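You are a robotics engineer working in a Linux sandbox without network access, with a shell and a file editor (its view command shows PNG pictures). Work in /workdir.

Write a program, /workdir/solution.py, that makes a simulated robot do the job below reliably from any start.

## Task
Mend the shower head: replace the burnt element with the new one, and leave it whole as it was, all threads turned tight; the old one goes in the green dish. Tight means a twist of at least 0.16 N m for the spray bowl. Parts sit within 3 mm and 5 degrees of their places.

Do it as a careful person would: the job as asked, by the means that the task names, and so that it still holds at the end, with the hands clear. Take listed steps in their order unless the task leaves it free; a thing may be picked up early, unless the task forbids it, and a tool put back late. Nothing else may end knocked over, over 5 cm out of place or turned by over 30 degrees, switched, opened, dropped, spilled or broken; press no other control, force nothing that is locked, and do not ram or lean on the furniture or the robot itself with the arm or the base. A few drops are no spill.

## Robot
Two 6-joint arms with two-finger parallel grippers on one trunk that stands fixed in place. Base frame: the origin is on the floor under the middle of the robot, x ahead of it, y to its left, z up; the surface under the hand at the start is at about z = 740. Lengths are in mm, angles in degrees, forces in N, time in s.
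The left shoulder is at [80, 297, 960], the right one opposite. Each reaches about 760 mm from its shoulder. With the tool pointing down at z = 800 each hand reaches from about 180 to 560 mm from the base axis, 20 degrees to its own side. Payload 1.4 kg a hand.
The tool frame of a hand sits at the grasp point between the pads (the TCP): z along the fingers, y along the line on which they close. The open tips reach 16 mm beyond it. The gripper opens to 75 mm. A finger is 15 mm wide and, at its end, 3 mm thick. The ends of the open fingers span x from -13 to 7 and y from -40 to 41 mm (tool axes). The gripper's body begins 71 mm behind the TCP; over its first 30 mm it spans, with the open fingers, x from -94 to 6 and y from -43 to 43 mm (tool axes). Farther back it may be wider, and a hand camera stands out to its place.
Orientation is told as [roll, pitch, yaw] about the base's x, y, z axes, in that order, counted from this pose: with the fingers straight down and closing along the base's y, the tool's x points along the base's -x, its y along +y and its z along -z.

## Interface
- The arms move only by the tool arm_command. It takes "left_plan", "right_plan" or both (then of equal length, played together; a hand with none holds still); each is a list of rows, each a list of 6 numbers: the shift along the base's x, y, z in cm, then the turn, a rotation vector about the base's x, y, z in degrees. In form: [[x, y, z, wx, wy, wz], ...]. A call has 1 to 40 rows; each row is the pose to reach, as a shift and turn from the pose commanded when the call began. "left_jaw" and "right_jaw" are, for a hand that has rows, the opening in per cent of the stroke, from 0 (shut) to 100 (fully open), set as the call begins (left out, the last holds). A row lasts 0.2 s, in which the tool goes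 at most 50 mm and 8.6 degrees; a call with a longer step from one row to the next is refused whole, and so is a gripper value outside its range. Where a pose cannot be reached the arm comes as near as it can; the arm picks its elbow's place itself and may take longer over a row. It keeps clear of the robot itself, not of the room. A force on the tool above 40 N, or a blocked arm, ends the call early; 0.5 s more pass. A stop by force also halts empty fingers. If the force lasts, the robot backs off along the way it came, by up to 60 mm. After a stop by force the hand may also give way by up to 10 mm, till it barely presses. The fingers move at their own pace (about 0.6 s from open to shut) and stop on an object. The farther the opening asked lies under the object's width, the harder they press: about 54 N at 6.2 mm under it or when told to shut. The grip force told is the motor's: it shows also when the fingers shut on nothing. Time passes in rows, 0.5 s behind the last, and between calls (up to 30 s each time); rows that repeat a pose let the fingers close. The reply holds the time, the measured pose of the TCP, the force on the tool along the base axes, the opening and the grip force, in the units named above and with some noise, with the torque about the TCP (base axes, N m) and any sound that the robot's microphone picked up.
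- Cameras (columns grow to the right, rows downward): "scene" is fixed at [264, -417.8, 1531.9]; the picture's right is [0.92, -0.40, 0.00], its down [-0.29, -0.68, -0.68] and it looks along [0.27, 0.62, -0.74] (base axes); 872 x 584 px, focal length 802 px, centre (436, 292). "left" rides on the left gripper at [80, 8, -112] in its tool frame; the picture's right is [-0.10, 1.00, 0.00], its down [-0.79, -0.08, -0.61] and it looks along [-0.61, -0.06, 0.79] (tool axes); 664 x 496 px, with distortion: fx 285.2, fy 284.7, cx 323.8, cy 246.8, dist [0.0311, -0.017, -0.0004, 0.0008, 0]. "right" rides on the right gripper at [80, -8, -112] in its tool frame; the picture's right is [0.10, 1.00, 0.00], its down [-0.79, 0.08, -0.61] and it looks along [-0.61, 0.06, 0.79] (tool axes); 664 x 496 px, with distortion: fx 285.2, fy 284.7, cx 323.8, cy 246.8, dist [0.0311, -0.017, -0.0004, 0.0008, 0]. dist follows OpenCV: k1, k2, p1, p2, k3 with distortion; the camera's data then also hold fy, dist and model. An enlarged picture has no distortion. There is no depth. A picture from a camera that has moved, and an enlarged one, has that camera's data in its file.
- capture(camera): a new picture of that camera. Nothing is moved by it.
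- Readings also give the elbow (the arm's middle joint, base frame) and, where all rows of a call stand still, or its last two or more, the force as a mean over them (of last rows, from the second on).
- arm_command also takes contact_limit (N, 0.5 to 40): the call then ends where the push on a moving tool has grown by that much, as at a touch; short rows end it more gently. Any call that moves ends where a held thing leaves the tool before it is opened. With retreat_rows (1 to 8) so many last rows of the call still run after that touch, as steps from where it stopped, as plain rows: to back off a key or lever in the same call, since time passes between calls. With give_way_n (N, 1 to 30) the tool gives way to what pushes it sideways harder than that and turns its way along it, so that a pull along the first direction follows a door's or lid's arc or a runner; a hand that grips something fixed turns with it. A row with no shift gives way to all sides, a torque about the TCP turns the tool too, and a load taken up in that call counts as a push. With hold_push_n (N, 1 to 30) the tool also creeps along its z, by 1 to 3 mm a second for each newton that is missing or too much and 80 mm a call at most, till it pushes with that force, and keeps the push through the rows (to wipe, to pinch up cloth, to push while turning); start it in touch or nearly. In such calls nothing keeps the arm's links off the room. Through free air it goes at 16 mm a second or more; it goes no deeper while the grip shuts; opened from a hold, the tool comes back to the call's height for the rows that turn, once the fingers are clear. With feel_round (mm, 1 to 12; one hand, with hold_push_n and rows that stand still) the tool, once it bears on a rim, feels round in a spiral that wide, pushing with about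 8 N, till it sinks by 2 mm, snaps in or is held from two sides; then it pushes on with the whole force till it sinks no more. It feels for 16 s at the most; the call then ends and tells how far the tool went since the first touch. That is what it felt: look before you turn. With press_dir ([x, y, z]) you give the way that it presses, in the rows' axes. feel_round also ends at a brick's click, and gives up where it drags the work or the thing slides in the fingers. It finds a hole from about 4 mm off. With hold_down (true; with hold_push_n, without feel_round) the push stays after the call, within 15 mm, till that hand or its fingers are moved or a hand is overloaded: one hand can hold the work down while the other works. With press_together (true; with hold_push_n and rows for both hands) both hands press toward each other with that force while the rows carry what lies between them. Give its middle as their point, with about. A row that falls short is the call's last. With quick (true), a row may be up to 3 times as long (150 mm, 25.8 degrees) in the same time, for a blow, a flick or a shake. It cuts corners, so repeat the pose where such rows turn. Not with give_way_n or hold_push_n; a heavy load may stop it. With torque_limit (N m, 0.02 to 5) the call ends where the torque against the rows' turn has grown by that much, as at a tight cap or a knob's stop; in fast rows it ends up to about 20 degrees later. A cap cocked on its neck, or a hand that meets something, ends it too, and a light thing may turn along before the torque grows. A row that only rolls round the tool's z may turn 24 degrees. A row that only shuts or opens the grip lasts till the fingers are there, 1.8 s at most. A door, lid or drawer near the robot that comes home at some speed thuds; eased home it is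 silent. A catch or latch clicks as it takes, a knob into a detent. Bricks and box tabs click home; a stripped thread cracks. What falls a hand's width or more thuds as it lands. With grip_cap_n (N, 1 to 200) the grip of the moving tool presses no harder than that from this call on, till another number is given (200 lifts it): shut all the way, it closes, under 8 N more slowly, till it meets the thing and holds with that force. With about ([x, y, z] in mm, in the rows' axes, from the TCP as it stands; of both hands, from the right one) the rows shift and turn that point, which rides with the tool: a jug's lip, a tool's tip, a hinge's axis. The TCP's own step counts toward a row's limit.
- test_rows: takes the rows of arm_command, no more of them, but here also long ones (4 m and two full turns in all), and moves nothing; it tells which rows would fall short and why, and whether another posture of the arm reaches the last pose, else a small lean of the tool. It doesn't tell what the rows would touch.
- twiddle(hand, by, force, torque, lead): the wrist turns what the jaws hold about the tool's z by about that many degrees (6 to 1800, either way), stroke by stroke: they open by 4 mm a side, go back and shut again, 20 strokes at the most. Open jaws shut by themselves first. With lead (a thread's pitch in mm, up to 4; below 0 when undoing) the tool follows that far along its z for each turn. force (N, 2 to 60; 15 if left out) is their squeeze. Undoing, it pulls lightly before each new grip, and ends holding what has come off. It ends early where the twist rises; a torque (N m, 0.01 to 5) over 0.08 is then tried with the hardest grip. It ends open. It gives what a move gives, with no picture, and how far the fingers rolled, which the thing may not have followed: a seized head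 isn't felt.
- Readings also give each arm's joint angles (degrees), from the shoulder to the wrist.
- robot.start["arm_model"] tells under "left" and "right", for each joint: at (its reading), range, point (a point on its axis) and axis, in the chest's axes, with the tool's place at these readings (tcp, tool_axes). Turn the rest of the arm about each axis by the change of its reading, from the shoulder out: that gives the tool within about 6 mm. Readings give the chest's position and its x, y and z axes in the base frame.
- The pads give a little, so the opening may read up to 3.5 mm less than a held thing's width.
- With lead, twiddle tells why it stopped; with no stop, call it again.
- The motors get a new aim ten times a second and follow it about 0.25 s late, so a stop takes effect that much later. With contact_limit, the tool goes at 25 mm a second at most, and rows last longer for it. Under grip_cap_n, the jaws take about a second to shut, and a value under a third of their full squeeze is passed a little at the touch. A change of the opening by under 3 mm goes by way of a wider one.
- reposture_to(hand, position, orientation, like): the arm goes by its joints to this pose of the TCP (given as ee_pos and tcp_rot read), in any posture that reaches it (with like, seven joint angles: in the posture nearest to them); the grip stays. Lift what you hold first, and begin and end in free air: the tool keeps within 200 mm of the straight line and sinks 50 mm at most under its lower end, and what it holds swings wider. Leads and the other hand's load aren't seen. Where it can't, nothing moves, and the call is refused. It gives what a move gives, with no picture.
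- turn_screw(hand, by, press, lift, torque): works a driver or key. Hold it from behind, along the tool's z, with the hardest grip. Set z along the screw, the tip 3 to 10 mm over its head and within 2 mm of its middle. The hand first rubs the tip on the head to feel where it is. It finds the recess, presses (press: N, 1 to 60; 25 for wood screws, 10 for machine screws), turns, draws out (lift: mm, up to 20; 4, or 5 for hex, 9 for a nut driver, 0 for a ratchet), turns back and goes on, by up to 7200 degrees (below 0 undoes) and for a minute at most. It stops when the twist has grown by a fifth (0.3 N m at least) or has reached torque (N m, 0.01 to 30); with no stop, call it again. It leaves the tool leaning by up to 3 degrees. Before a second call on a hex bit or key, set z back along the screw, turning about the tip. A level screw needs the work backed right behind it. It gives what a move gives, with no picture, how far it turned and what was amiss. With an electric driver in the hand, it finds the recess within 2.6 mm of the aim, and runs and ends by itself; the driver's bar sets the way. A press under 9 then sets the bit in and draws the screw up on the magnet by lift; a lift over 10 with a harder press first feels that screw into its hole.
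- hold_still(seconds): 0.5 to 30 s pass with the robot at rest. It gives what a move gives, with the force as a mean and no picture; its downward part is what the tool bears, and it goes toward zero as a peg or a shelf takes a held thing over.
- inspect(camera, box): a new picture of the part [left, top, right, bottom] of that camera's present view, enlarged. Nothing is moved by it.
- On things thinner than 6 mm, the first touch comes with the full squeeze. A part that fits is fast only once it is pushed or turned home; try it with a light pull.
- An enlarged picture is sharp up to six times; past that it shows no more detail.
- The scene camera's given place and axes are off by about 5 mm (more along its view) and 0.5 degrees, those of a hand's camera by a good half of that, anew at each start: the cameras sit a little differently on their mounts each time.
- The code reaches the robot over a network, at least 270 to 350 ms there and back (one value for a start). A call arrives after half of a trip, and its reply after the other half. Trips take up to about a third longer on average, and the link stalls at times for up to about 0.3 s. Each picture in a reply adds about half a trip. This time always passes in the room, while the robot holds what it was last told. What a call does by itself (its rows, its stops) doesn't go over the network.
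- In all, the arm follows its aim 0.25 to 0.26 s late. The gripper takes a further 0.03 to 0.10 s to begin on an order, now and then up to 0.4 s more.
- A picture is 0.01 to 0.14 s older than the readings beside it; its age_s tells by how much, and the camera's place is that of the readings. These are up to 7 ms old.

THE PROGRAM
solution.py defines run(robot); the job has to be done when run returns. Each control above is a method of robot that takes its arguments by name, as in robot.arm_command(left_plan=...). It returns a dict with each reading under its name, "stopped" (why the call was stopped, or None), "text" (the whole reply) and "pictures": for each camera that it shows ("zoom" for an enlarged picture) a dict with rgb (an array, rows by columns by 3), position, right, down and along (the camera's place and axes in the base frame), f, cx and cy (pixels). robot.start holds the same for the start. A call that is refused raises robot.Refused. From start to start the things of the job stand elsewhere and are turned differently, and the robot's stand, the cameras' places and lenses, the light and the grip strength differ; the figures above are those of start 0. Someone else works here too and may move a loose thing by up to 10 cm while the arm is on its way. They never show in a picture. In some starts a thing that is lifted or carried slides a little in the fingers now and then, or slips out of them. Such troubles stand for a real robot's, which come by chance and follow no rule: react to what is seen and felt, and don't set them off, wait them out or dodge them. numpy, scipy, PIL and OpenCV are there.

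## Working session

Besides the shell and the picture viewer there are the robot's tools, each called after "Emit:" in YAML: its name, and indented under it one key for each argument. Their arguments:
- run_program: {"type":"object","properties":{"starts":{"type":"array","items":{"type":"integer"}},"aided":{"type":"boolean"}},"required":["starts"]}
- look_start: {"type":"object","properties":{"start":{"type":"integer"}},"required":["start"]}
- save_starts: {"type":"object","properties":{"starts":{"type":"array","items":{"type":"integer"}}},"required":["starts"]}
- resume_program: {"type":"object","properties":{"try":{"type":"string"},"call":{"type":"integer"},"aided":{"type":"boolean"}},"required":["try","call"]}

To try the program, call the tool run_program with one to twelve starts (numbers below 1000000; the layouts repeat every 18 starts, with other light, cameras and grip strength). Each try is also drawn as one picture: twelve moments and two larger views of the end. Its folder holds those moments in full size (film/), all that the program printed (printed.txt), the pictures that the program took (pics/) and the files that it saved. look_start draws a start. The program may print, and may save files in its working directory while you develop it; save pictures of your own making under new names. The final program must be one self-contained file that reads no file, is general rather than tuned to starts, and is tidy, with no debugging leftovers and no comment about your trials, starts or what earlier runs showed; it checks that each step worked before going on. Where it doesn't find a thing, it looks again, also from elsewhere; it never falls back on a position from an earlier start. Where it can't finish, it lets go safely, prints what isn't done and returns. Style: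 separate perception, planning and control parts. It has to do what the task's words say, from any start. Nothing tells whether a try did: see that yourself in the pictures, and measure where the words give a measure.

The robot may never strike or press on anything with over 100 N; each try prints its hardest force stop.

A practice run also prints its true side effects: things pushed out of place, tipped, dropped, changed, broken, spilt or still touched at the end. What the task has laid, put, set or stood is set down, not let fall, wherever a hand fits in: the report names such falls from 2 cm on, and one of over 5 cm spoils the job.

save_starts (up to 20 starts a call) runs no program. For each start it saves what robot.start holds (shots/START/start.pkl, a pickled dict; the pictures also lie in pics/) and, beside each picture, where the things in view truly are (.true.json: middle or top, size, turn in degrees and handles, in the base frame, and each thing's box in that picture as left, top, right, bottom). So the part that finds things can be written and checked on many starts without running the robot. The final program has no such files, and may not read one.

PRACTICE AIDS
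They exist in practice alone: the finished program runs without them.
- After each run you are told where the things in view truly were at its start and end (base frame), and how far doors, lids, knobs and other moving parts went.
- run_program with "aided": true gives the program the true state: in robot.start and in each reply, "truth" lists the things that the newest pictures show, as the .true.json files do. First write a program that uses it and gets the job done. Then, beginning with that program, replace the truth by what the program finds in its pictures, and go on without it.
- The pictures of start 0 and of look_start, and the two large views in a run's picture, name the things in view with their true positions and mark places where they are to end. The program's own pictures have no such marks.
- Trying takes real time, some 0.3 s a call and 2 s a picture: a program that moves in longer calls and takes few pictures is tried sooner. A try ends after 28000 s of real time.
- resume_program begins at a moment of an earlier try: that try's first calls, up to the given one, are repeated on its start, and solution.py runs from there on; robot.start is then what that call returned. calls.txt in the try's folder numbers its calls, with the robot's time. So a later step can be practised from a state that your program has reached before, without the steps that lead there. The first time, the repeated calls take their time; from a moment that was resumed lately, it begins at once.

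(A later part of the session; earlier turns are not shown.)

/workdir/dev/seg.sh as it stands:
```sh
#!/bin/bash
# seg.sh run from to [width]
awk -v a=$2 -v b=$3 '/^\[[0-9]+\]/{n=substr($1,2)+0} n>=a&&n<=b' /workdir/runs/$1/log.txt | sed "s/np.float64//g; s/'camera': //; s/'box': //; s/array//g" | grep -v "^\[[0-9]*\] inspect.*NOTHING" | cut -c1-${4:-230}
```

```bash
cd /workdir; dev/seg.sh 048_start212 314 324 210 | grep -v "^\[[0-9]*\] inspect"; echo; echo ===213; dev/seg.sh 048_start213 172 197 210 | grep -v "^\[[0-9]*\] inspect"; echo; echo ==== 223;  dev/seg.sh 048_start223 148 170 210 | grep -v "^\[[0-9]*\] inspect"
```

```text
[314] t=1933.2 arm_ left 20 [ 93.4 136.5  69.4  -0.   -0.  -74.4]  -> p=[523.1, 37.1, 873.6] r=[-5.7, -55.1, -55.2] F=[-3.2, 0.9, 0.1] Tz=0.02 w=30.8 g=39.9 
FORCED DROP new element row 20 of 22 [524.4  32.5 832.1]
[315] t=1935.7 arm_ left 2 [0. 0. 0. 0. 0. 0.] {'left_jaw': 50.4} -> p=[519.7, 36.4, 872.4] r=[-6.1, -55.0, -56.4] F=[-2.9, 0.1, -0.3] Tz=0.06 w=37.7 g=0.1 
[316] t=1939.8 arm_ left 2 [0. 0. 0. 0. 0. 0.] {'grip_cap_n': 15.0, 'left_jaw': 0.0} -> p=[519.0, 36.4, 871.8] r=[-6.6, -54.9, -56.3] F=[-0.9, 0.3, 0.7] Tz=0.01 w=0.0 g=15.0 
Trouble: the new element slipped out of the fingers
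[317] t=1943.4 arm_ left 9 [-24.2  49.3  88.4   0.    0.    0. ]  -> p=[495.1, 83.9, 959.2] r=[-6.1, -54.7, -56.5] F=[2.9, -0.9, -0.3] Tz=0.08 w=0.0 g=14.5 
[318] t=1949.7 arm_ left 23 [-330.1  416.1    0.8    4.7   59.5  110.9] {'left_jaw': 100.0} -> p=[164.8, 502.5, 959.9] r=[-1.0, -5.3, 59.3] F=[0.3, 1.3, 0.6] Tz=-0.02 w=74.8 g=0.1 
[319] capture {'scene'}
      resting ELEMENT at [563.3  71.2 752. ] p=[557.5  70.3 797.4] tilt=[-17.7  45.1  30.6] share=0.84 n=111
      TRUE [('new element', [517.0, 71.0, 805.0], 22.0, 58)]
    hunt ('new element', ([567.3,  61.2, 774.3]), ([-17.7,  45.1,  30.6]), None)
    best_grasp ('left', 'new element', (Grasp(yaw=10, lean=54.0, hold=None, aside=0.0), -23.40589208671952))
    best_grasp ('left', 'new element', (Grasp(yaw=180, lean=-45, hold=38, aside=0.0), (-28.417833418359464)))
    best_grasp ('right', 'new element', (Grasp(yaw=0, lean=120, hold=38, aside=0.0), (-72.07208105144684)))
[321] t=1990.1 arm_ left 25 [ 399.2 -429.8 -121.7   -8.7   10.1   57.9] {'left_jaw': 100.0} -> p=[560.8, 175.4, 863.1] r=[3.5, 5.1, 109.2] F=[-4.7, 1.0, -0.7] Tz=-0.06 w=74.8 g=0.1 ['left hand out of reach, app
Trouble: the left hand didn't get to its goal (out of reach)
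[322] t=1992.6 arm_ left 9 [  2.    7.3 114.6   0.    0.    0. ]  -> p=[559.1, 176.0, 905.8] r=[3.6, 5.0, 109.8] F=[1.2, -0.6, 0.6] Tz=-0.03 w=74.8 g=0.0 ['left hand out of reach, approached as far as the arm c
[323] t=1999.0 arm_ left 22 [-394.1  324.    54.2    9.9   -4.6  -49.7] {'left_jaw': 100.0} -> p=[160.7, 498.6, 959.4] r=[0.9, -4.6, 61.3] F=[0.4, 1.8, 1.1] Tz=0.07 w=74.8 g=0.1 
    best_grasp ('left', 'new element', (Grasp(yaw=10, lean=54.0, hold=None, aside=0.0), -23.40589208671952))
    best_grasp ('left', 'new element', (Grasp(yaw=180, lean=-45, hold=38, aside=0.0), (-28.417833418359464)))
    best_grasp ('right', 'new element', (Grasp(yaw=0, lean=120, hold=38, aside=0.0), (-72.07208105144684)))
[324] t=2005.3 arm_ left 26 [ 403.3 -425.9 -121.2   -8.2    8.    55.9] {'left_jaw': 100.0} -> p=[561.5, 171.9, 861.3] r=[2.9, 4.7, 108.6] F=[-5.5, 0.5, -0.9] Tz=-0.02 w=74.8 g=0.2 ['left hand out of reach, app
Trouble: the left hand didn't get to its goal (out of reach)

===213
      resting ELEMENT at [470.3  94.2 752. ] p=[449.9  83.9 760.7] tilt=[ 54.5 -17.8   0.4] share=0.75 n=165
      TRUE [('new element', [467.0, 86.0, 768.0], -108.0, 90)]
    hunt ('new element', ([471.4,  85.3, 768.1]), ([ 54.5, -17.8,   0.4]), None)
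    best_grasp ('left', 'new element', (Grasp(yaw=-10, lean=54.0, hold=None, aside=0.0), (-124.53117848338957)))
    best_grasp ('left', 'new element', (Grasp(yaw=0, lean=90, hold=38, aside=0.0), (-7.80729894474598)))
    best_grasp ('right', 'new element', (Grasp(yaw=0, lean=135, hold=38, aside=0.0), (-6.914992426939989)))
    best_grasp ('right', 'new element', (Grasp(yaw=0, lean=135, hold=38, aside=0.0), (-6.914992426939989)))
[173] t=597.4 arm_ right 29 [ 312.1  583.6 -141.9  -26.6  -31.7   39.3] {'right_jaw': 100.0} -> p=[476.8, 82.4, 823.0] r=[-0.5, -44.7, -16.8] F=[-1.7, -4.9, 1.5] Tz=0.04 w=74.9 g=0.1 
      fit ELEMENT p=[441.3 102.1 776.1] d=[-6.8  9.2  8.1] tilt=[ 54.9 -16.2   3.5] yaw=-22.8 share=0.90 n=183
[175] t=608.3 arm_ right 8 [ -4.4  10.7 -15.6  -0.8  -3.7   0.8] {'right_jaw': 62.666666666666664} -> p=[471.3, 93.9, 806.5] r=[-0.8, -48.2, -16.3] F=[-2.9, -5.2, 1.1] Tz=0.02 w=47.1 g=0.0 
      fit ELEMENT p=[438.6 104.6 776.9] d=[-2.7  2.4  0.8] tilt=[ 54.9 -16.    3.4] yaw=-23.0 share=0.96 n=320
[177] t=617.3 arm_ right 8 [ -1.6   1.6 -20.4   0.5  -0.3   0.6]  -> p=[472.0, 95.5, 789.4] r=[1.4, -49.4, -17.9] F=[-3.2, -4.5, 3.3] Tz=-0.07 w=47.1 g=0.1 
      fit ELEMENT p=[437.4 103.5 776.8] d=[-1.2 -1.1 -0.2] tilt=[ 54.8 -16.5   3. ] yaw=-23.8 share=0.96 n=279
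[179] t=626.7 arm_ right 9 [-3.5 -1.  -3.7 -0.4  1.6  0.1]  -> p=[469.8, 94.5, 788.6] r=[0.1, -48.5, -16.8] F=[-4.4, -4.5, 4.7] Tz=-0.03 w=47.1 g=0.1 
      fit ELEMENT p=[438.  103.4 776.3] d=[ 0.6 -0.  -0.4] tilt=[ 54.8 -16.5   3. ] yaw=-23.9 share=0.96 n=283
[181] t=634.6 arm_ right 8 [-1.3 -0.3 -3.3  0.2  0.7 -0. ]  -> p=[469.6, 93.4, 787.9] r=[-0.6, -48.4, -16.3] F=[-4.4, -4.0, 6.7] Tz=0.01 w=46.9 g=0.6 
      fit ELEMENT p=[438.5 102.9 775.9] d=[ 0.5 -0.6 -0.4] tilt=[ 54.8 -16.6   2.9] yaw=-24.0 share=0.97 n=276
[183] t=643.5 arm_ right 8 [-0.   0.1 -3.   0.6  0.4 -0.1]  -> p=[473.1, 93.2, 787.2] r=[0.4, -49.1, -17.5] F=[-2.2, -3.2, 6.8] Tz=0.02 w=47.1 g=0.0 
      fit ELEMENT p=[438.2 102.7 775.3] d=[-0.4 -0.2 -0.6] tilt=[ 54.8 -16.6   2.6] yaw=-24.7 share=0.96 n=279
[185] t=651.1 arm_ right 9 [-4.2  0.3 -3.4  0.2  1.5  0.4]  -> p=[469.7, 92.4, 786.3] r=[-0.5, -47.8, -16.4] F=[-4.6, -4.3, 11.3] Tz=-0.06 w=47.1 g=0.8 
      fit ELEMENT p=[438.4 102.9 774.5] d=[ 0.2  0.3 -0.7] tilt=[ 54.8 -16.5   2.7] yaw=-24.7 share=0.97 n=278
[187] t=658.9 arm_ right 2 [0. 0. 0. 0. 0. 0.] {'grip_cap_n': 45.0, 'right_jaw': 0.0} -> p=[469.5, 91.2, 786.3] r=[-1.2, -48.0, -15.8] F=[-3.8, -4.0, 9.9] Tz=-0.03 w=30.5 g=50.4 
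      TRUE [('new element', [466.0, 84.0, 768.0], -110.0, 90)]
    take ('new element', 900, None)
[188] t=679.6 arm_ right 35 [-64.8  20.   19.9  -2.5   2.2 130.9]  -> p=[398.7, 112.3, 794.6] r=[0.2, -41.3, 113.8] F=[-0.3, 0.3, 1.1] Tz=-0.08 w=30.5 g=50.0 
      fit ELEMENT p=[411.8  80.4 786.7] d=[1.3 0.3 0.1] tilt=[-22.5  52.5  -5.1] yaw=-71.1 share=0.88 n=193
[190] t=686.6 arm_ right 3 [ 4.3 -1.9 -3.7  5.   1.4  1. ]  -> p=[402.3, 109.3, 788.2] r=[-0.7, -46.2, 115.4] F=[2.0, 1.2, 0.4] Tz=-0.02 w=30.5 g=50.0 
[191] t=692.1 arm_ right 18 [0. 0. 0. 0. 0. 0.] {'hold_push_n': 2.0, 'press_dir': [0.0, 0.0, -1.0]} -> p=[401.1, 111.7, 780.3] r=[-0.4, -47.4, 115.5] F=[0.9, 0.1, 4.6] Tz=-0.01 w=30.5 g=49.8 
[192] t=694.7 arm_ right 2 [0. 0. 0. 0. 0. 0.] {'right_jaw': 62.666666666666664} -> p=[401.6, 111.4, 778.9] r=[-0.5, -47.4, 115.7] F=[-4.1, -3.7, 1.6] Tz=-0.02 w=46.5 g=0.1 
[193] t=697.2 arm_ right 3 [  9.3 -20.   20.3   0.    0.    0. ]  -> p=[412.5, 91.7, 794.8] r=[-0.9, -47.0, 115.9] F=[1.7, 1.0, -1.5] Tz=-0.04 w=46.5 g=0.0 
      fit ELEMENT p=[413.4  77.3 770.1] d=[-1.  -3.5  1.1] tilt=[-22.2  52.8  -1.3] yaw=-74.8 share=0.92 n=260
      TRUE [('heating chamber', [468.0, 409.0, 780.0], -59.0, 0), ('new element', [400.0, 89.0, 768.0], 21.0, 90), ('spray bowl', [612.0, 400.0, 788.0], 110.0, 0), ('burnt element', [463.0, -72.0, 772.0], -121.
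    put_down (([416.4,  79.5, 768. ]), None)
[195] t=713.9 arm_ right 31 [-247.4 -591.5  164.9  -28.3   56.1 -164.2] {'right_jaw': 100.0} -> p=[166.9, -501.2, 961.9] r=[0.3, -5.9, -58.8] F=[1.3, -2.4, 1.3] Tz=0.03 w=74.7 g=0.1 
    best_grasp ('left', 'new element', (Grasp(yaw=0, lean=54.0, hold=None, aside=0.0), -18.61910274096897))
[196] t=719.8 arm_ left 20 [ 236.5 -385.2 -135.   -43.4    2.1   49.9] {'left_jaw': 100.0} -> p=[403.5, 155.6, 839.9] r=[-0.9, 34.1, 107.3] F=[2.4, 0.4, -0.6] Tz=-0.1 w=74.7 g=0.1 ['left hand out of reach, appr
Trouble: the left hand didn't get to its goal (out of reach)
[197] t=723.4 arm_ left 9 [-12.7  37.1 103.    0.    0.    0. ]  -> p=[397.0, 193.0, 942.6] r=[-0.3, 34.6, 109.5] F=[1.6, -0.2, -1.9] Tz=0.04 w=74.7 g=0.0 

==== 223
[148] capture {'scene'}
      dish [ 524.8 -126.6  756. ] 0.93
      TRUE []
    see_dish (True, ([ 524.8, -126.6,  756. ]), None)
      filled False 0.0
      TRUE [('burnt element', [608.0, 34.0, 768.0], 10.0, 90)]
[150] capture {'scene'}
      resting ELEMENT at [603.9  27.7 752. ] p=[607.7  63.2 756.9] tilt=[ 10.2 -56.4   0.6] share=0.86 n=184
      TRUE [('burnt element', [608.0, 34.0, 768.0], 10.0, 90)]
    hunt ('burnt element', ([607.3,  32.5, 768.2]), ([ 10.2, -56.4,   0.6]), None)
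    into_dish ('left', (11.3), 24, ([ 14.1, -13. ,   6.5]))
    best_grasp ('left', 'burnt element', (Grasp(yaw=0, lean=135, hold=(24.5), aside=0.0), (-14.802873841784958)))
    best_grasp ('left', 'burnt element', (Grasp(yaw=0, lean=135, hold=(24.5), aside=0.0), (-14.802873841784958)))
    best_grasp ('right', 'burnt element', (Grasp(yaw=180, lean=-45, hold=38, aside=0.0), (-72.6313678797543)))
[152] t=456.4 arm_ left 29 [ 442.3 -464.9 -140.3   -9.2  -51.6 -131.7] {'left_jaw': 100.0} -> p=[607.9, 37.8, 821.8] r=[0.8, -45.2, -79.1] F=[-5.6, 2.0, -0.1] Tz=0.01 w=75.1 g=0.1 
      fit ELEMENT p=[608.1  52.4 776.2] d=[ 5.1 -4.2  8.3] tilt=[  8.6 -56.6   1.5] yaw=-79.6 share=0.91 n=162
[154] t=470.4 arm_ left 8 [  4.1  -3.1 -15.8  -1.5   0.1  -2.7] {'left_jaw': 62.666666666666664} -> p=[606.8, 36.8, 800.1] r=[-0.7, -46.0, -81.2] F=[-12.3, 4.4, -1.3] Tz=0.02 w=47.8 g=0.1 
      fit ELEMENT p=[614.6  50.1 777.3] d=[ 6.6 -2.3  1.1] tilt=[  8.9 -56.6   1.9] yaw=-79.9 share=0.98 n=276
[156] t=472.4 arm_ left 10 [11.2 -4.2  6.3 -0.8 -0.6  0.7] {'left_jaw': 62.666666666666664} -> p=[606.9, 36.7, 800.1] r=[-0.7, -46.0, -81.2] F=[-12.3, 3.7, -0.1] Tz=0.02 w=47.8 g=0.0 ['left hand out of reach, a
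      fit ELEMENT p=[614.6  50.1 777.3] d=[ 0.  0. -0.] tilt=[  8.9 -56.6   1.9] yaw=-79.9 share=0.98 n=279
[158] t=475.3 arm_ left 11 [11.3 -4.2  6.4 -0.8 -0.6  0.7] {'left_jaw': 62.666666666666664} -> p=[604.6, 36.7, 813.8] r=[-0.9, -46.0, -81.1] F=[-5.5, 2.3, -2.8] Tz=0.01 w=47.8 g=0.0 ['left hand out of reach, ap
      fit ELEMENT p=[617.2  49.5 779.1] d=[ 2.5 -0.5  1.8] tilt=[  8.9 -56.6   1.9] yaw=-79.9 share=0.97 n=322
[160] t=477.7 arm_ left 10 [15.9 -4.8 -5.2 -0.9 -0.7  0.7] {'left_jaw': 62.666666666666664} -> p=[603.0, 37.6, 818.5] r=[-1.4, -45.8, -80.7] F=[-6.7, 1.8, -3.8] Tz=0.0 w=47.8 g=0.0 ['left hand out of reach, app
      fit ELEMENT p=[617.6  49.8 779.7] d=[0.4 0.3 0.6] tilt=[  8.9 -56.6   1.9] yaw=-80.0 share=0.97 n=335
[162] t=480.4 arm_ left 9 [18.1 -5.5 -9.3 -1.  -1.1  0.7] {'left_jaw': 62.666666666666664} -> p=[608.1, 36.3, 835.0] r=[1.0, -46.8, -82.4] F=[-1.2, 0.6, 1.2] Tz=-0.01 w=47.8 g=0.1 ['left hand out of reach, appr
      fit ELEMENT p=[617.7  50.9 777. ] d=[ 0.1  1.1 -2.7] tilt=[  9.  -56.6   1.7] yaw=-79.8 share=0.97 n=353
[164] t=483.8 arm_ left 13 [ 13.3  -3.  -48.2  -0.    0.5   0.8]  -> p=[605.9, 37.6, 806.0] r=[-1.8, -46.2, -79.9] F=[-7.1, 2.5, -0.1] Tz=-0.02 w=47.8 g=0.1 ['left hand out of reach, approached as far as the ar
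      fit ELEMENT p=[618.   51.8 777.1] d=[0.3 0.9 0. ] tilt=[  9.1 -56.5   1.9] yaw=-79.9 share=0.98 n=292
[166] t=486.2 arm_ left 9 [ 15.4  -3.2 -21.3  -0.5  -1.3   0.4]  -> p=[609.7, 36.2, 803.6] r=[-0.7, -46.6, -80.8] F=[1.3, 0.0, -0.8] Tz=0.02 w=47.8 g=0.0 ['left hand out of reach, approached as far as the arm c
      fit ELEMENT p=[617.4  52.2 777.7] d=[-0.6  0.4  0.7] tilt=[  9.1 -56.5   1.8] yaw=-79.9 share=0.98 n=298
[168] t=489.2 arm_ left 8 [ 10.9  -1.6 -18.8  -0.1  -0.4   0.3]  -> p=[615.5, 35.7, 802.3] r=[1.1, -47.4, -81.7] F=[-7.8, 1.9, 1.2] Tz=0.0 w=47.8 g=0.1 ['left hand out of reach, approached as far as the arm can
      fit ELEMENT p=[617.6  51.5 776.5] d=[ 0.2 -0.7 -1.2] tilt=[ 11.  -56.2   1.9] yaw=-79.9 share=0.99 n=312
[170] t=492.8 arm_ left 8 [  8.2  -2.1 -14.6   0.1   0.3   2. ]  -> p=[615.1, 34.5, 782.7] r=[-1.8, -47.1, -77.8] F=[0.5, -0.4, -1.6] Tz=-0.03 w=47.8 g=0.1 
```

```bash
cd /workdir; for r in 048_start215 048_start217 048_start220 048_start221 047_start202 047_start210; do echo == $r; grep -v "fit \|dots\|inspect" runs/$r/log.txt | tail -22 | grep -B9 "checkpoint refit_bowl" | sed 's/np.float64//g; s/array//g' | sed -E 's/^(\[[0-9]+\]).*(r=\[[^]]*\]).*(Tz=[^ ]*).*/\1 \2 \3/' | cut -c1-150; done
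```

```text
== 048_start215
    take ('spray bowl', 2, None)
[444] r=[-3.2, -33.9, 28.1] Tz=-0.1
      TRUE [('spray bowl', [475.0, 192.0, 824.0], -106.0, 0), ('shower housing', [506.0, 191.0, 775.0], -91.0, 0)]
    bowl_height ((35.7), -17, None)
[446] r=[-3.4, -34.0, 28.1] Tz=0.27
[447] r=[-3.7, -34.1, 27.1] Tz=0.52
[448] r=[-3.7, -34.2, 27.2] Tz=-0.02
[449] r=[-3.2, -34.4, 24.6] Tz=0.04
[450] r=[-3.1, -34.3, 24.5] Tz=0.02
=== checkpoint refit_bowl at call 450
== 048_start217
      TRUE [('spray bowl', [525.0, 141.0, 824.0], -25.0, 0)]
    take ('spray bowl', 5, None)
[416] r=[-1.9, -32.5, -18.5] Tz=0.32
[417] r=[-2.0, -32.6, -20.9] Tz=0.35
[418] r=[-1.9, -32.5, -23.5] Tz=0.36
[419] r=[-2.5, -32.5, -24.2] Tz=0.63
[420] r=[-1.9, -32.6, -27.4] Tz=0.03
[421] r=[-1.9, -32.9, -27.5] Tz=0.04
[422] r=[-1.9, -32.8, -27.5] Tz=0.05
=== checkpoint refit_bowl at call 422
== 048_start220
    bowl_height ((35.7), -8, None)
[448] r=[0.0, -33.5, 14.6] Tz=0.3
[449] r=[-0.3, -33.6, 13.0] Tz=0.33
[450] r=[-0.1, -33.7, 10.5] Tz=0.31
[451] r=[-0.2, -33.5, 8.2] Tz=0.35
[452] r=[-0.3, -34.0, 6.2] Tz=0.51
[453] r=[0.1, -33.6, 4.1] Tz=0.02
[454] r=[-0.2, -33.9, 4.2] Tz=0.04
[455] r=[-0.1, -33.8, 4.2] Tz=0.04
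=== checkpoint refit_bowl at call 455
== 048_start221
      TRUE [('spray bowl', [475.0, 242.0, 824.0], -100.0, 1), ('shower housing', [506.0, 241.0, 775.0], -91.0, 1)]
    bowl_height ((35.8), -11, None)
[424] r=[-3.7, -35.6, 40.3] Tz=0.26
[425] r=[-3.9, -35.9, 38.3] Tz=0.36
[426] r=[-3.8, -35.9, 35.7] Tz=0.32
[427] r=[-4.5, -36.0, 34.4] Tz=0.56
[428] r=[-3.4, -35.8, 31.9] Tz=0.07
[429] r=[-3.9, -36.2, 32.2] Tz=0.05
[430] r=[-3.8, -36.1, 32.1] Tz=0.03
=== checkpoint refit_bowl at call 430
== 047_start202
[362] r=[0.0, -32.2, 28.3] Tz=-0.24
      TRUE [('spray bowl', [475.0, 140.0, 824.0], -103.0, 1), ('shower housing', [507.0, 140.0, 775.0], -89.0, 1)]
    bowl_height ((35.7), -11, None)
[364] r=[-0.3, -32.4, 28.9] Tz=0.08
[365] r=[-0.6, -32.5, 27.4] Tz=0.35
[366] r=[-0.7, -32.7, 25.8] Tz=0.55
[367] r=[0.4, -32.6, 23.4] Tz=0.05
[368] r=[-0.3, -33.1, 23.8] Tz=0.03
[369] r=[-0.2, -33.0, 23.7] Tz=0.03
=== checkpoint refit_bowl at call 369
== 047_start210
[406] r=[-3.1, -33.9, 22.7] Tz=-0.1
      TRUE [('spray bowl', [474.0, 193.0, 825.0], -148.0, 1), ('shower housing', [506.0, 191.0, 776.0], -91.0, 1)]
    bowl_height ((35.6), 3, None)
[408] r=[-3.4, -33.8, 22.7] Tz=0.2
[409] r=[-3.4, -33.8, 21.0] Tz=0.31
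[410] r=[-3.6, -34.0, 19.1] Tz=0.54
[411] r=[-3.7, -34.1, 19.2] Tz=0.01
[412] r=[-3.3, -34.4, 17.0] Tz=0.06
[413] r=[-3.2, -34.3, 16.9] Tz=0.0
=== checkpoint refit_bowl at call 413
```

```bash
cd /workdir; ls; ls src dev runs | head -150; wc -l src/*.py; cat build.py
```

```text
build.py
dev
kin.py
mont.py
pics
runs
shots
solution.py
src
start0
dev:
dishtest.py
dishtest2.py
drops.py
e1.py
e2.py
e3.py
e4.py
e5.py
e6.py
e7.py
e8.py
e9.py
firstturn.py
fitdims.py
full.py
holes2.py
holetest.py
ik.py
ik2.py
insdata.py
laytest.py
lib0.py
lostbowl.py
models0.py
off.py
pins2.py
plantest.py
presses.py
probe.py
probe2.py
probe3.py
probe4.py
pv.py
rect.py
rev.py
seg.sh
t_blue.py
t_end.py
t_first.py
t_hunt.py
t_ins.py
t_look.py
t_rest.py
t_rest2.py
t_seat.py
trace.py
vu.py
x1.py
x2.py

runs:
002_start0
003_start15
004_start15
005_start15
006_start15
007_start15
008_start15
009_start15
010_start15
011_start15
012_start15
013_start14
014_start14
015_start14
016_start14
017_start14
018_start14
019_start14
020_start14
021_start14
022_start14
023_start14
024_start14
025_start14
026_start14
027_start14
028_start14
029_start14
030_start14
031_start18
031_start23
032_start20
032_start27
032_start30
032_start32
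032_start34
032_start41
033_start34
034_start37
034_start39
034_start40
034_start42
034_start43
034_start44
034_start46
034_start47
034_start49
034_start51
034_start53
034_start59
035_start39
036_start39
037_start39
038_start14
038_start16
038_start2
038_start37
038_start39
038_start40
038_start42
038_start59
039_start101
039_start102
039_start103
039_start104
039_start105
039_start106
039_start107
039_start108
039_start109
039_start110
039_start111
039_start112
040_start105
041_start113
041_start114
041_start115
041_start116
041_start117
041_start118
041_start119
041_start120
041_start121
041_start122
041_start123
041_start125
042_start40
043_start40
044_start40
045_start40
046_start114
047_start200
047_start201
047_start202
047_start203
047_start204
047_start205
047_start206
  114 src/a_geometry.py
   88 src/b_models.py
   60 src/b_parts.py
  230 src/c_view.py
  238 src/d_find.py
  176 src/e_plan.py
  225 src/f_control.py
  390 src/g_bench.py
  554 src/h_job.py
 2075 total
"""build.py [driver.py [state file]] : concatenates the sources into solution.py"""
import sys,glob
s=''.join(open(f).read() for f in sorted(glob.glob('/workdir/src/*.py')))
if len(sys.argv)>1:
    s+=open('/workdir/dev/trace.py').read()
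    if len(sys.argv)>2: s+='STATE='+open(sys.argv[2]).read()+'\n'
    s+=open(sys.argv[1]).read()
open('/workdir/solution.py','w').write(s); compile(s,'solution.py','exec')
```

```bash
cd /workdir; cat src/g_bench.py
```

```text
# ======================================================================================
# Handling: finding, taking and putting down parts
# ======================================================================================

Grasp = namedtuple("Grasp", "yaw lean hold aside", defaults=(None, None, 0.0))
LOW_LEAN = 54.0                        # from which the hand's camera sees under what is held


class Part:
    """A part: its shape and colour, how it is held, and where it was last seen."""

    def __init__(self, name, shape, colour=None, hold=0.0, width=0.0, lean=30.0, force=40.0):
        self.name, self.shape, self.colour = name, shape, colour
        self.hold, self.width, self.lean, self.force = hold, width, lean, force
        self.place, self.missing = None, False

    @property
    def middle(self):
        return self.place.at(Z * self.shape.height / 2)

    @property
    def opening(self):
        return min(self.width + (16 if self.place.lying else 24), FULL_OPENING)

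    @property
    def bulky(self):
        return 2 * self.shape.radius > FULL_OPENING

    @property
    def taken_by_rim(self):
        return self.bulky and self.place.upturned

    def lose(self, last_place):
        self.place, self.missing = last_place, True

    def tool(self, grasp, lift=0.0):
        """The tool pose of a grasp, whose yaw and lean count as if the part were first set straight.

        For a lying part the yaw counts from the heading of its top.
        """
        point = self.place.at(Z * (grasp.hold or self.hold))
        pose = grasp_pose(point, grasp.yaw + self.place.lying * heading(self.place.axis), grasp.lean or self.lean)
        pose = pose @ Pose(Y * grasp.aside)
        if self.place.tilt > 8:
            pose = pose.turned(swing(Z, self.place.upward), point)
        away = -pose.axis if self.bulky and self.place.lying else Z
        return pose.shifted(away * lift + Z * self.place.lying * (2 + 12 * abs(pose.R[2, 1])))

    def grasps(self, side, any_way):
        """The grasps to choose from; unless `any_way`, those with which it can be held upright."""
        yaws = yaws_around(side, self.place.p)
        if self.taken_by_rim:
            rim = self.shape.radius - BOWL_WALL / 2
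            return [Grasp(yaw, 48, 7, aside) for yaw in yaws for aside in (-rim, rim)]
        if self.place.upturned:
            return [Grasp(yaw, LOW_LEAN, self.shape.height - self.hold) for yaw in yaws]
        if not self.place.lying:
            return [Grasp(yaw, lean) for yaw in yaws for lean in np.arange(self.lean, 61, 6)]
        if self.bulky or not any_way:
            return [Grasp(yaw, LOW_LEAN) for yaw in (0, -10, 10, -20, 20)]
        return [Grasp(yaw, lean + slant, hold) for yaw, lean in ((0, 90), (180, -90))
                for slant in (-15, 0, 15, 30, 45) for hold in (self.hold, self.shape.height / 2)]


class Bench:
    """Both hands and what they know of the work board."""

    def __init__(self, robot):
        self.rig = Rig(robot)
        self.hands = self.left, self.right = Hand(self.rig, "left"), Hand(self.rig, "right")
        self.scene = SceneCamera(self.rig)
        self.housing = Part("housing", HOUSING)
        self.bowl = Part("spray bowl", BOWL, is_blue, hold=69.5, width=33, lean=32)
        self.chamber = Part("chamber", CHAMBER, is_dull, hold=38, width=53, force=30)
        self.burnt = Part("burnt element", ELEMENT, is_dull, hold=38, width=31, force=45)
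        self.new = Part("new element", ELEMENT, is_red, hold=38, width=31, lean=LOW_LEAN, force=45)
        self.parts = [self.bowl, self.chamber, self.burnt, self.new]
        self.dish = None
        self.clutter = []

    # ---- what is where

    def unheld(self):
        return [part for part in self.parts if part.place and part not in (self.left.load, self.right.load)]

    def obstacles(self, *without):
        housing = self.housing.place
        if housing is None:
            return Obstacles([(*WORK_AREA.mean(0), BOARD_TOP + 115, 600)])
        posts = [(*housing.p[:2], BOARD_TOP + RIM, 53)] + [(*point[:2], BOARD_TOP + 12, 25) for point in self.clutter]
        posts += [(*housing.at([x, y, 0])[:2], BOARD_TOP + 33, radius) for x, y, radius in CRADLE]
        if self.dish and self.dish not in without:
            posts += [(*self.dish.at([x, y, 0])[:2], BOARD_TOP + 22, 34) for x in (-28, 28) for y in (-28, 28)]
        for part in self.unheld():
            if part not in without:
                droop = part.shape.radius * np.hypot(*part.place.axis[:2])
                posts += [(*(part.place.at(Z * h) + Z * droop), part.shape.radius) for h in (0, part.shape.height)]
        return Obstacles(posts, housing)

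    def from_housing(self, point):
        return np.linalg.norm(flat(point - self.housing.place.p))

    def at_housing(self, part):
        return self.from_housing(part.middle) < 45

    def board_spots(self, xs, ys):
        """Points of the board, given from the housing."""
        return [flat(self.housing.place.at([x, y, 0])) + Z * BOARD_TOP for x in xs for y in ys]

    def note_head(self, housing):
        """Notes the place of the closed shower head and of what is in it."""
        self.housing.place = housing
        self.chamber.place, self.burnt.place = housing.shifted(Z * FLOOR), housing.shifted(Z * ELEMENT_SEAT)

    def adopt(self, housing):
        """Notes where the left hand finds the head, and moves along what was seen from afar."""
        offset = flat(housing.p - self.housing.place.p)
        self.scene.offset += offset
        self.dish, self.new.place = self.dish.shifted(offset), self.new.place.shifted(offset)
        self.clutter = [point + offset for point in self.clutter]
        self.note_head(housing)

    # ---- searching

    def rest(self, hand):
        goal = resting_pose(hand.side, self.rig.wide["scene"].camera.p)
        hand.tilt = np.eye(3)
        if hand.load is None and np.linalg.norm(hand.pose.p - goal.p) > 30:
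            hand.travel(goal, self.obstacles(), FULL_OPENING)

    def hover(self, hand, point, distance):
        """Brings a hand's camera to where it looks down on a point."""
        goal, obstacles = viewpoint(hand.side, point, distance), self.obstacles()
        hand.travel(goal.shifted(Z * max(obstacles.lift(hand.body.pegs(goal), HEADROOM), 0)), obstacles)

    def views(self, last_place=None):
        """Cameras to search with, from one place after another."""
        for hand in self.hands:
            self.rest(hand)
        yield self.scene
        lookouts = [(450, y, 400) for y in (340, 130, -90, 20)]
        if last_place:
            lookouts.insert(0, (min(last_place.p[0], 560), last_place.p[1], 300))
        for x, y, distance in lookouts:
            hand = self.left if y > 30 else self.right
            if hand.load is None:
                self.hover(hand, np.array([x, y, BOARD_TOP]), distance)
                yield hand
                self.rest(hand)
        yield self.scene

    def find_shower_head(self):
        for camera in self.views():
            wide = camera.look()
            for knob in patches(wide, is_blue, BOARD_TOP + 102, 50)[:3]:
                guess = Pose([*knob[:2], BOARD_TOP + BOWL_SEAT])
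                view = camera.look(guess.at(Z * 20), 125)
                fit = locate(view, BOWL, guess, 45)
                yaw = board_heading(wide, knob) if fit.share > 0.4 else None
                if yaw is not None:
                    self.bowl.place = Pose(at_height(view, fit.pose, BOWL, guess.p[2] + BOWL.height / 2).p)
                    self.note_head(Pose(self.bowl.place.p - Z * BOWL_SEAT, turn(Z * yaw)))
                    low, high = BOARD_SPAN + [[30, 30], [-30, -30]]
                    wood = ((point, self.housing.place.local(point)[:2])
                            for point in patches(wide, is_wood, BOARD_TOP + 8, 400))
                    self.clutter = [point for point, at in wood
                                    if np.all((at > low) & (at < high)) and np.linalg.norm(at) > 125]
                    return
        raise Trouble("the shower head isn't to be seen")

    def see_dish(self, camera):
        """Looks for the dish: near its last place if it has one, then anywhere."""
        view = camera.look()
        for near in ([self.dish.p] if self.dish else []) + patches(view, is_green, BOARD_TOP + 16, 1500)[:2]:
            fit = find_dish(view, near, 130)
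            if fit.share > 0.45:
                self.dish = fit.pose
                return True
        return False

    def camera_on_dish(self):
        for camera in self.views():
            if self.see_dish(camera):
                return camera
        raise Trouble("the green dish isn't to be seen")

    def grounded(self, view, pose, shape):
        """A pose found in a picture, moved along the line of sight onto the housing or else the board."""
        on_board, on_housing = (at_height(view, pose, shape, BOARD_TOP + rise + shape.middle_height(pose.axis))
                                for rise in (0, BOWL_SEAT))
        return on_housing if self.from_housing(on_housing.at(Z * shape.height / 2)) < 45 else on_board

    def before_card(self, point):
        """Whether a point lies short of the card, whose drawings look like the parts."""
        return self.housing.place.local(point)[0] < BOARD_SPAN[1, 0] - 15

    def hunt(self, part):
        """Searches the whole board and the housing for a part, however it has come to rest."""
        spots = self.board_spots(range(-180, 181, 60), range(-360, 361, 60))
        seat = flat(self.housing.place.p) + Z * (BOARD_TOP + BOWL_SEAT)
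        best = Fit(None)
        for number, camera in enumerate(self.views(part.place)):
            likely = [spot for spot in likely_spots(camera.look(), part.shape, part.colour, spots)
                      if self.before_card(spot) and self.from_housing(spot) > 30]
            for spot in likely[:2] + [seat] + likely[2:5]:
                if best.share < 0.72:
                    view = camera.look(spot + Z * part.shape.height / 2, part.shape.height + 25)
                    fit = fit_resting(view, part.shape, part.colour, spot)
                    place = self.grounded(view, fit.pose, part.shape)
                    best = better(best, Fit(place, fit.share * self.before_card(place.at(Z * part.shape.height / 2))))
            if best.share > max(0.72 - 0.04 * number, 0.6):
                part.place, part.missing = best.pose, False
                return
        raise Trouble(f"the {part.name} isn't to be seen")

    def find(self, part):
        if part.missing or part.place is None:
            self.hunt(part)
        return part

    # ---- looking closely

    def close_look(self, hand, part, place, reach):
        """An enlarged picture of the place where a part should be."""
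        return hand.look(place.at(Z * part.shape.height * 0.55), 1.3 * max(part.shape.radius, 26) + reach)

    def sight(self, hand, part, reach=8.0):
        """Looks at a part near its last place and notes where it is."""
        for span in (reach, reach + 20):
            view = self.close_look(hand, part, part.place, span)
            fit = right_way_round(view, part.shape, locate(view, part.shape, part.place, span))
            fit = sharpened(view, fit) if part is self.bowl else fit
            if fit.share > 0.45:
                break
        else:
            part.missing = True
            raise Lost(f"the {part.name} isn't where it was")
        believed, part.place = part.place, hand.level(fit.pose)[0] if fit.pose.tilt < 8 else fit.pose
        if part.place.axis @ believed.axis < 0:
            raise Trouble(f"the {part.name} lies the other way round")

    def check_grip(self, hand):
        """Notes how the held part sits, as it may slide or swing in the fingers; tells whether it was seen."""
        part, best = hand.load, Fit(None)
        for reach, swings in ((8.0, [0]), (24.0, [0, -10, 10, -20, 20])):
            if best.share < 0.62:
                view = self.close_look(hand, part, hand.held, reach)
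                guesses = [hand.pose @ hand.grip.turned(turn(Y * angle), PAD) for angle in swings]
                fit = better(*(locate(view, part.shape, guess, reach, sway=(10.0, 10.0, 0.01)) for guess in guesses))
                fit = sharpened(view, fit) if part is self.bowl else fit
                best = better(best, Fit(hand.pose.inverse() @ fit.pose, fit.share))
        if best.share > 0.4:
            hand.grip = best.pose
        return best.share > 0.4

    # ---- taking

    def best_grasp(self, hand, part, limit=None, any_way=False):
        """The easiest grasp and its merit; `limit` caps the merit of a tool pose."""
        inside = [other for other in self.unheld() if np.linalg.norm(flat(other.middle - part.middle)) < 25]
        body, obstacles = Body(part.opening), self.obstacles(part, *inside)
        plans = []
        for grasp in part.grasps(hand.side, any_way):
            tool = part.tool(grasp)
            merit = min(ease(hand.side, [tool, tool.shifted(Z * 50)], body, obstacles), limit(tool) if limit else 99)
            awkward = (abs(tool_yaw(hand.side, tool) - bearing(hand.side, tool.p)) / 200 + 10 * abs(tool.R[2, 1])
                       + angle_between(tool.axis, -Z) / 40)
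            plans.append((merit - awkward, grasp, merit))
        return max(plans, key=lambda plan: plan[0])[1:]

    def home_in(self, hand, part, grasp, lift=0.0, within=1.5, opening=None):
        """Brings the open fingers to a part, or over it, by sight."""
        for attempt in range(5):
            goal = part.tool(grasp, lift)
            if attempt and np.linalg.norm(goal.p - hand.pose.p) < within + 0.2 * attempt:
                return
            hand.hop(goal, opening=opening)
            if hand.reading("wrist_force")[2] > 12:
                hand.shift(Z * 20)
            self.sight(hand, part)

    def reach_for(self, hand, part, grasp):
        """Comes from afar to just over a part."""
        hand.travel(part.tool(grasp, 45), self.obstacles(), FULL_OPENING)
        self.sight(hand, part, 48)
        self.home_in(hand, part, grasp, 22, 3.0, part.opening)

    def come_to(self, hand, part, limit=None, any_way=False):
        """Brings the open fingers round a part; one that lies badly for this is first moved aside."""
        grasp, merit = self.best_grasp(hand, self.find(part), limit, any_way)
        if part.place.upturned or merit < 0 and (part.place.lying or not self.at_housing(part)):
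            merits = {other: self.best_grasp(other, part, any_way=True)[1] for other in self.hands}
            mover = hand if merits[hand] > 0 else max(merits, key=merits.get)
            if part.place.upturned or merits[mover] > merit + 2:
                self.move_aside(mover, part, hand)
                grasp, merit = self.best_grasp(hand, part, limit, any_way)
        if merit < -40:
            part.missing = True
            raise Lost(f"the {part.name} seems to lie out of reach")
        self.reach_for(hand, part, grasp)
        self.home_in(hand, part, grasp)

    def take(self, hand, part):
        hand.close(60 if part.taken_by_rim else part.force)
        if hand.width < 1 or abs(hand.width - (BOWL_WALL if part.taken_by_rim else part.width)) > 5:
            self.let_go(hand, part)
            part.lose(part.place)
            raise Lost(f"the fingers missed the {part.name}")
        hand.load, hand.grip, hand.grip_width = part, hand.pose.inverse() @ part.place, hand.width

    def stand_up(self, hand):
        """Lifts a part that was taken lying and turns it upright."""
        if hand.held.lying:
            obstacles = self.obstacles()
            goal = hand.holding(hand.standing_on(hand.held.p + Z * 25, bearing(hand.side, hand.held.p)))
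            hand.travel(goal.shifted(Z * max(obstacles.lift(hand.body.pegs(goal), HEADROOM), 0)), obstacles)

    def fetch(self, hand, part, limit=None):
        """Takes a part, wherever it is, and holds it upright."""
        if hand.load is not part:
            self.come_to(hand, part, limit)
            self.take(hand, part)
        self.stand_up(hand)

    # ---- putting down

    def let_go(self, hand, part, lift=30.0):
        hand.open(10 if hand.load and hand.grip_width < 8 else part.opening)
        hand.shift(lift * (-hand.pose.axis if part.place.lying else Z), STEADY)

    def parking_place(self, hand, taker):
        """Where to stand the hand's load, out of the way of the work and in reach of `taker`."""
        part, obstacles = hand.load, self.obstacles()

        def merit(spot):
            tools = {side: grasp_pose(spot + Z * part.hold, bearing(side, spot), part.lean)
                     for side in (hand.side, taker.side)}
            away = self.from_housing(spot)
            return (min(obstacles.clearance(load_pegs(part.shape, Pose(spot))) - 55, 0)
                    + min(away - part.shape.radius - 192, 0) - away / 20
                    + min(35, *(joint_margin(side, tool) for side, tool in tools.items()))
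                    + min(obstacles.clearance(hand.body.pegs(tools[hand.side])), 30))
        spot = max(self.board_spots(range(-40, 161, 20), range(-280, 281, 20)), key=merit)
        return hand.standing_on(spot, bearing(hand.side, spot))

    def laying_place(self, hand, taker):
        """Where to lay the hand's load so that `taker` can take it and stand it up."""
        part, obstacles = hand.load, self.obstacles()
        body, trial = Body(part.width + 16), copy.copy(part)

        def merit(place):
            trial.place = place
            taking = ease(taker.side, [trial.tool(Grasp(0, LOW_LEAN), lift) for lift in (0, 50)], body, obstacles)
            tool = hand.holding(place)
            laying = ease(hand.side, [tool.shifted(d) for d in (0, Z * 40, Z * 10 - 40 * tool.axis)], body, obstacles)
            return min(taking, laying) - np.linalg.norm(place.p - hand.held.p) / 120
        room = max(part.shape.radius, 25)
        spots = [spot for spot in self.board_spots(np.arange(room - 95, 141, 30), np.arange(room - 325, 326 - room, 30))
                 if obstacles.clearance(np.array([[*spot, room]])) > 20]
        return max((hand.lying_on(spot, yaw) for spot in spots for yaw in yaws_around(hand.side, spot)[::3]), key=merit)

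    def put_down(self, hand, place):
        """Sets the held part down at a pose and lets go."""
        part = hand.load
        hand.travel(hand.holding(place).shifted(Z * HEADROOM), self.obstacles())
        if self.check_grip(hand):
            hand.follow([hand.holding(place).shifted(Z * 12)], pace=GENTLE)
        hand.press(2, 3.6)
        part.place = hand.held
        self.let_go(hand, part)
        self.sight(hand, part, 12)

    def put_aside(self, hand, taker):
        """Stands the load aside, or lays it there if it is an element or isn't upright."""
        laid = hand.held.tilt > 50 or hand.load.shape is ELEMENT
        self.put_down(hand, (self.laying_place if laid else self.parking_place)(hand, taker))
        if hand is not taker:
            self.rest(hand)

    def move_aside(self, mover, part, taker):
        """Takes a part in whatever way is easiest and puts it where `taker` gets at it."""
        if mover is not taker:
            self.rest(taker)
        grasp, _ = self.best_grasp(mover, part, any_way=True)
        self.reach_for(mover, part, grasp)
        self.home_in(mover, part, grasp)
        self.take(mover, part)
        self.put_aside(mover, taker)
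```

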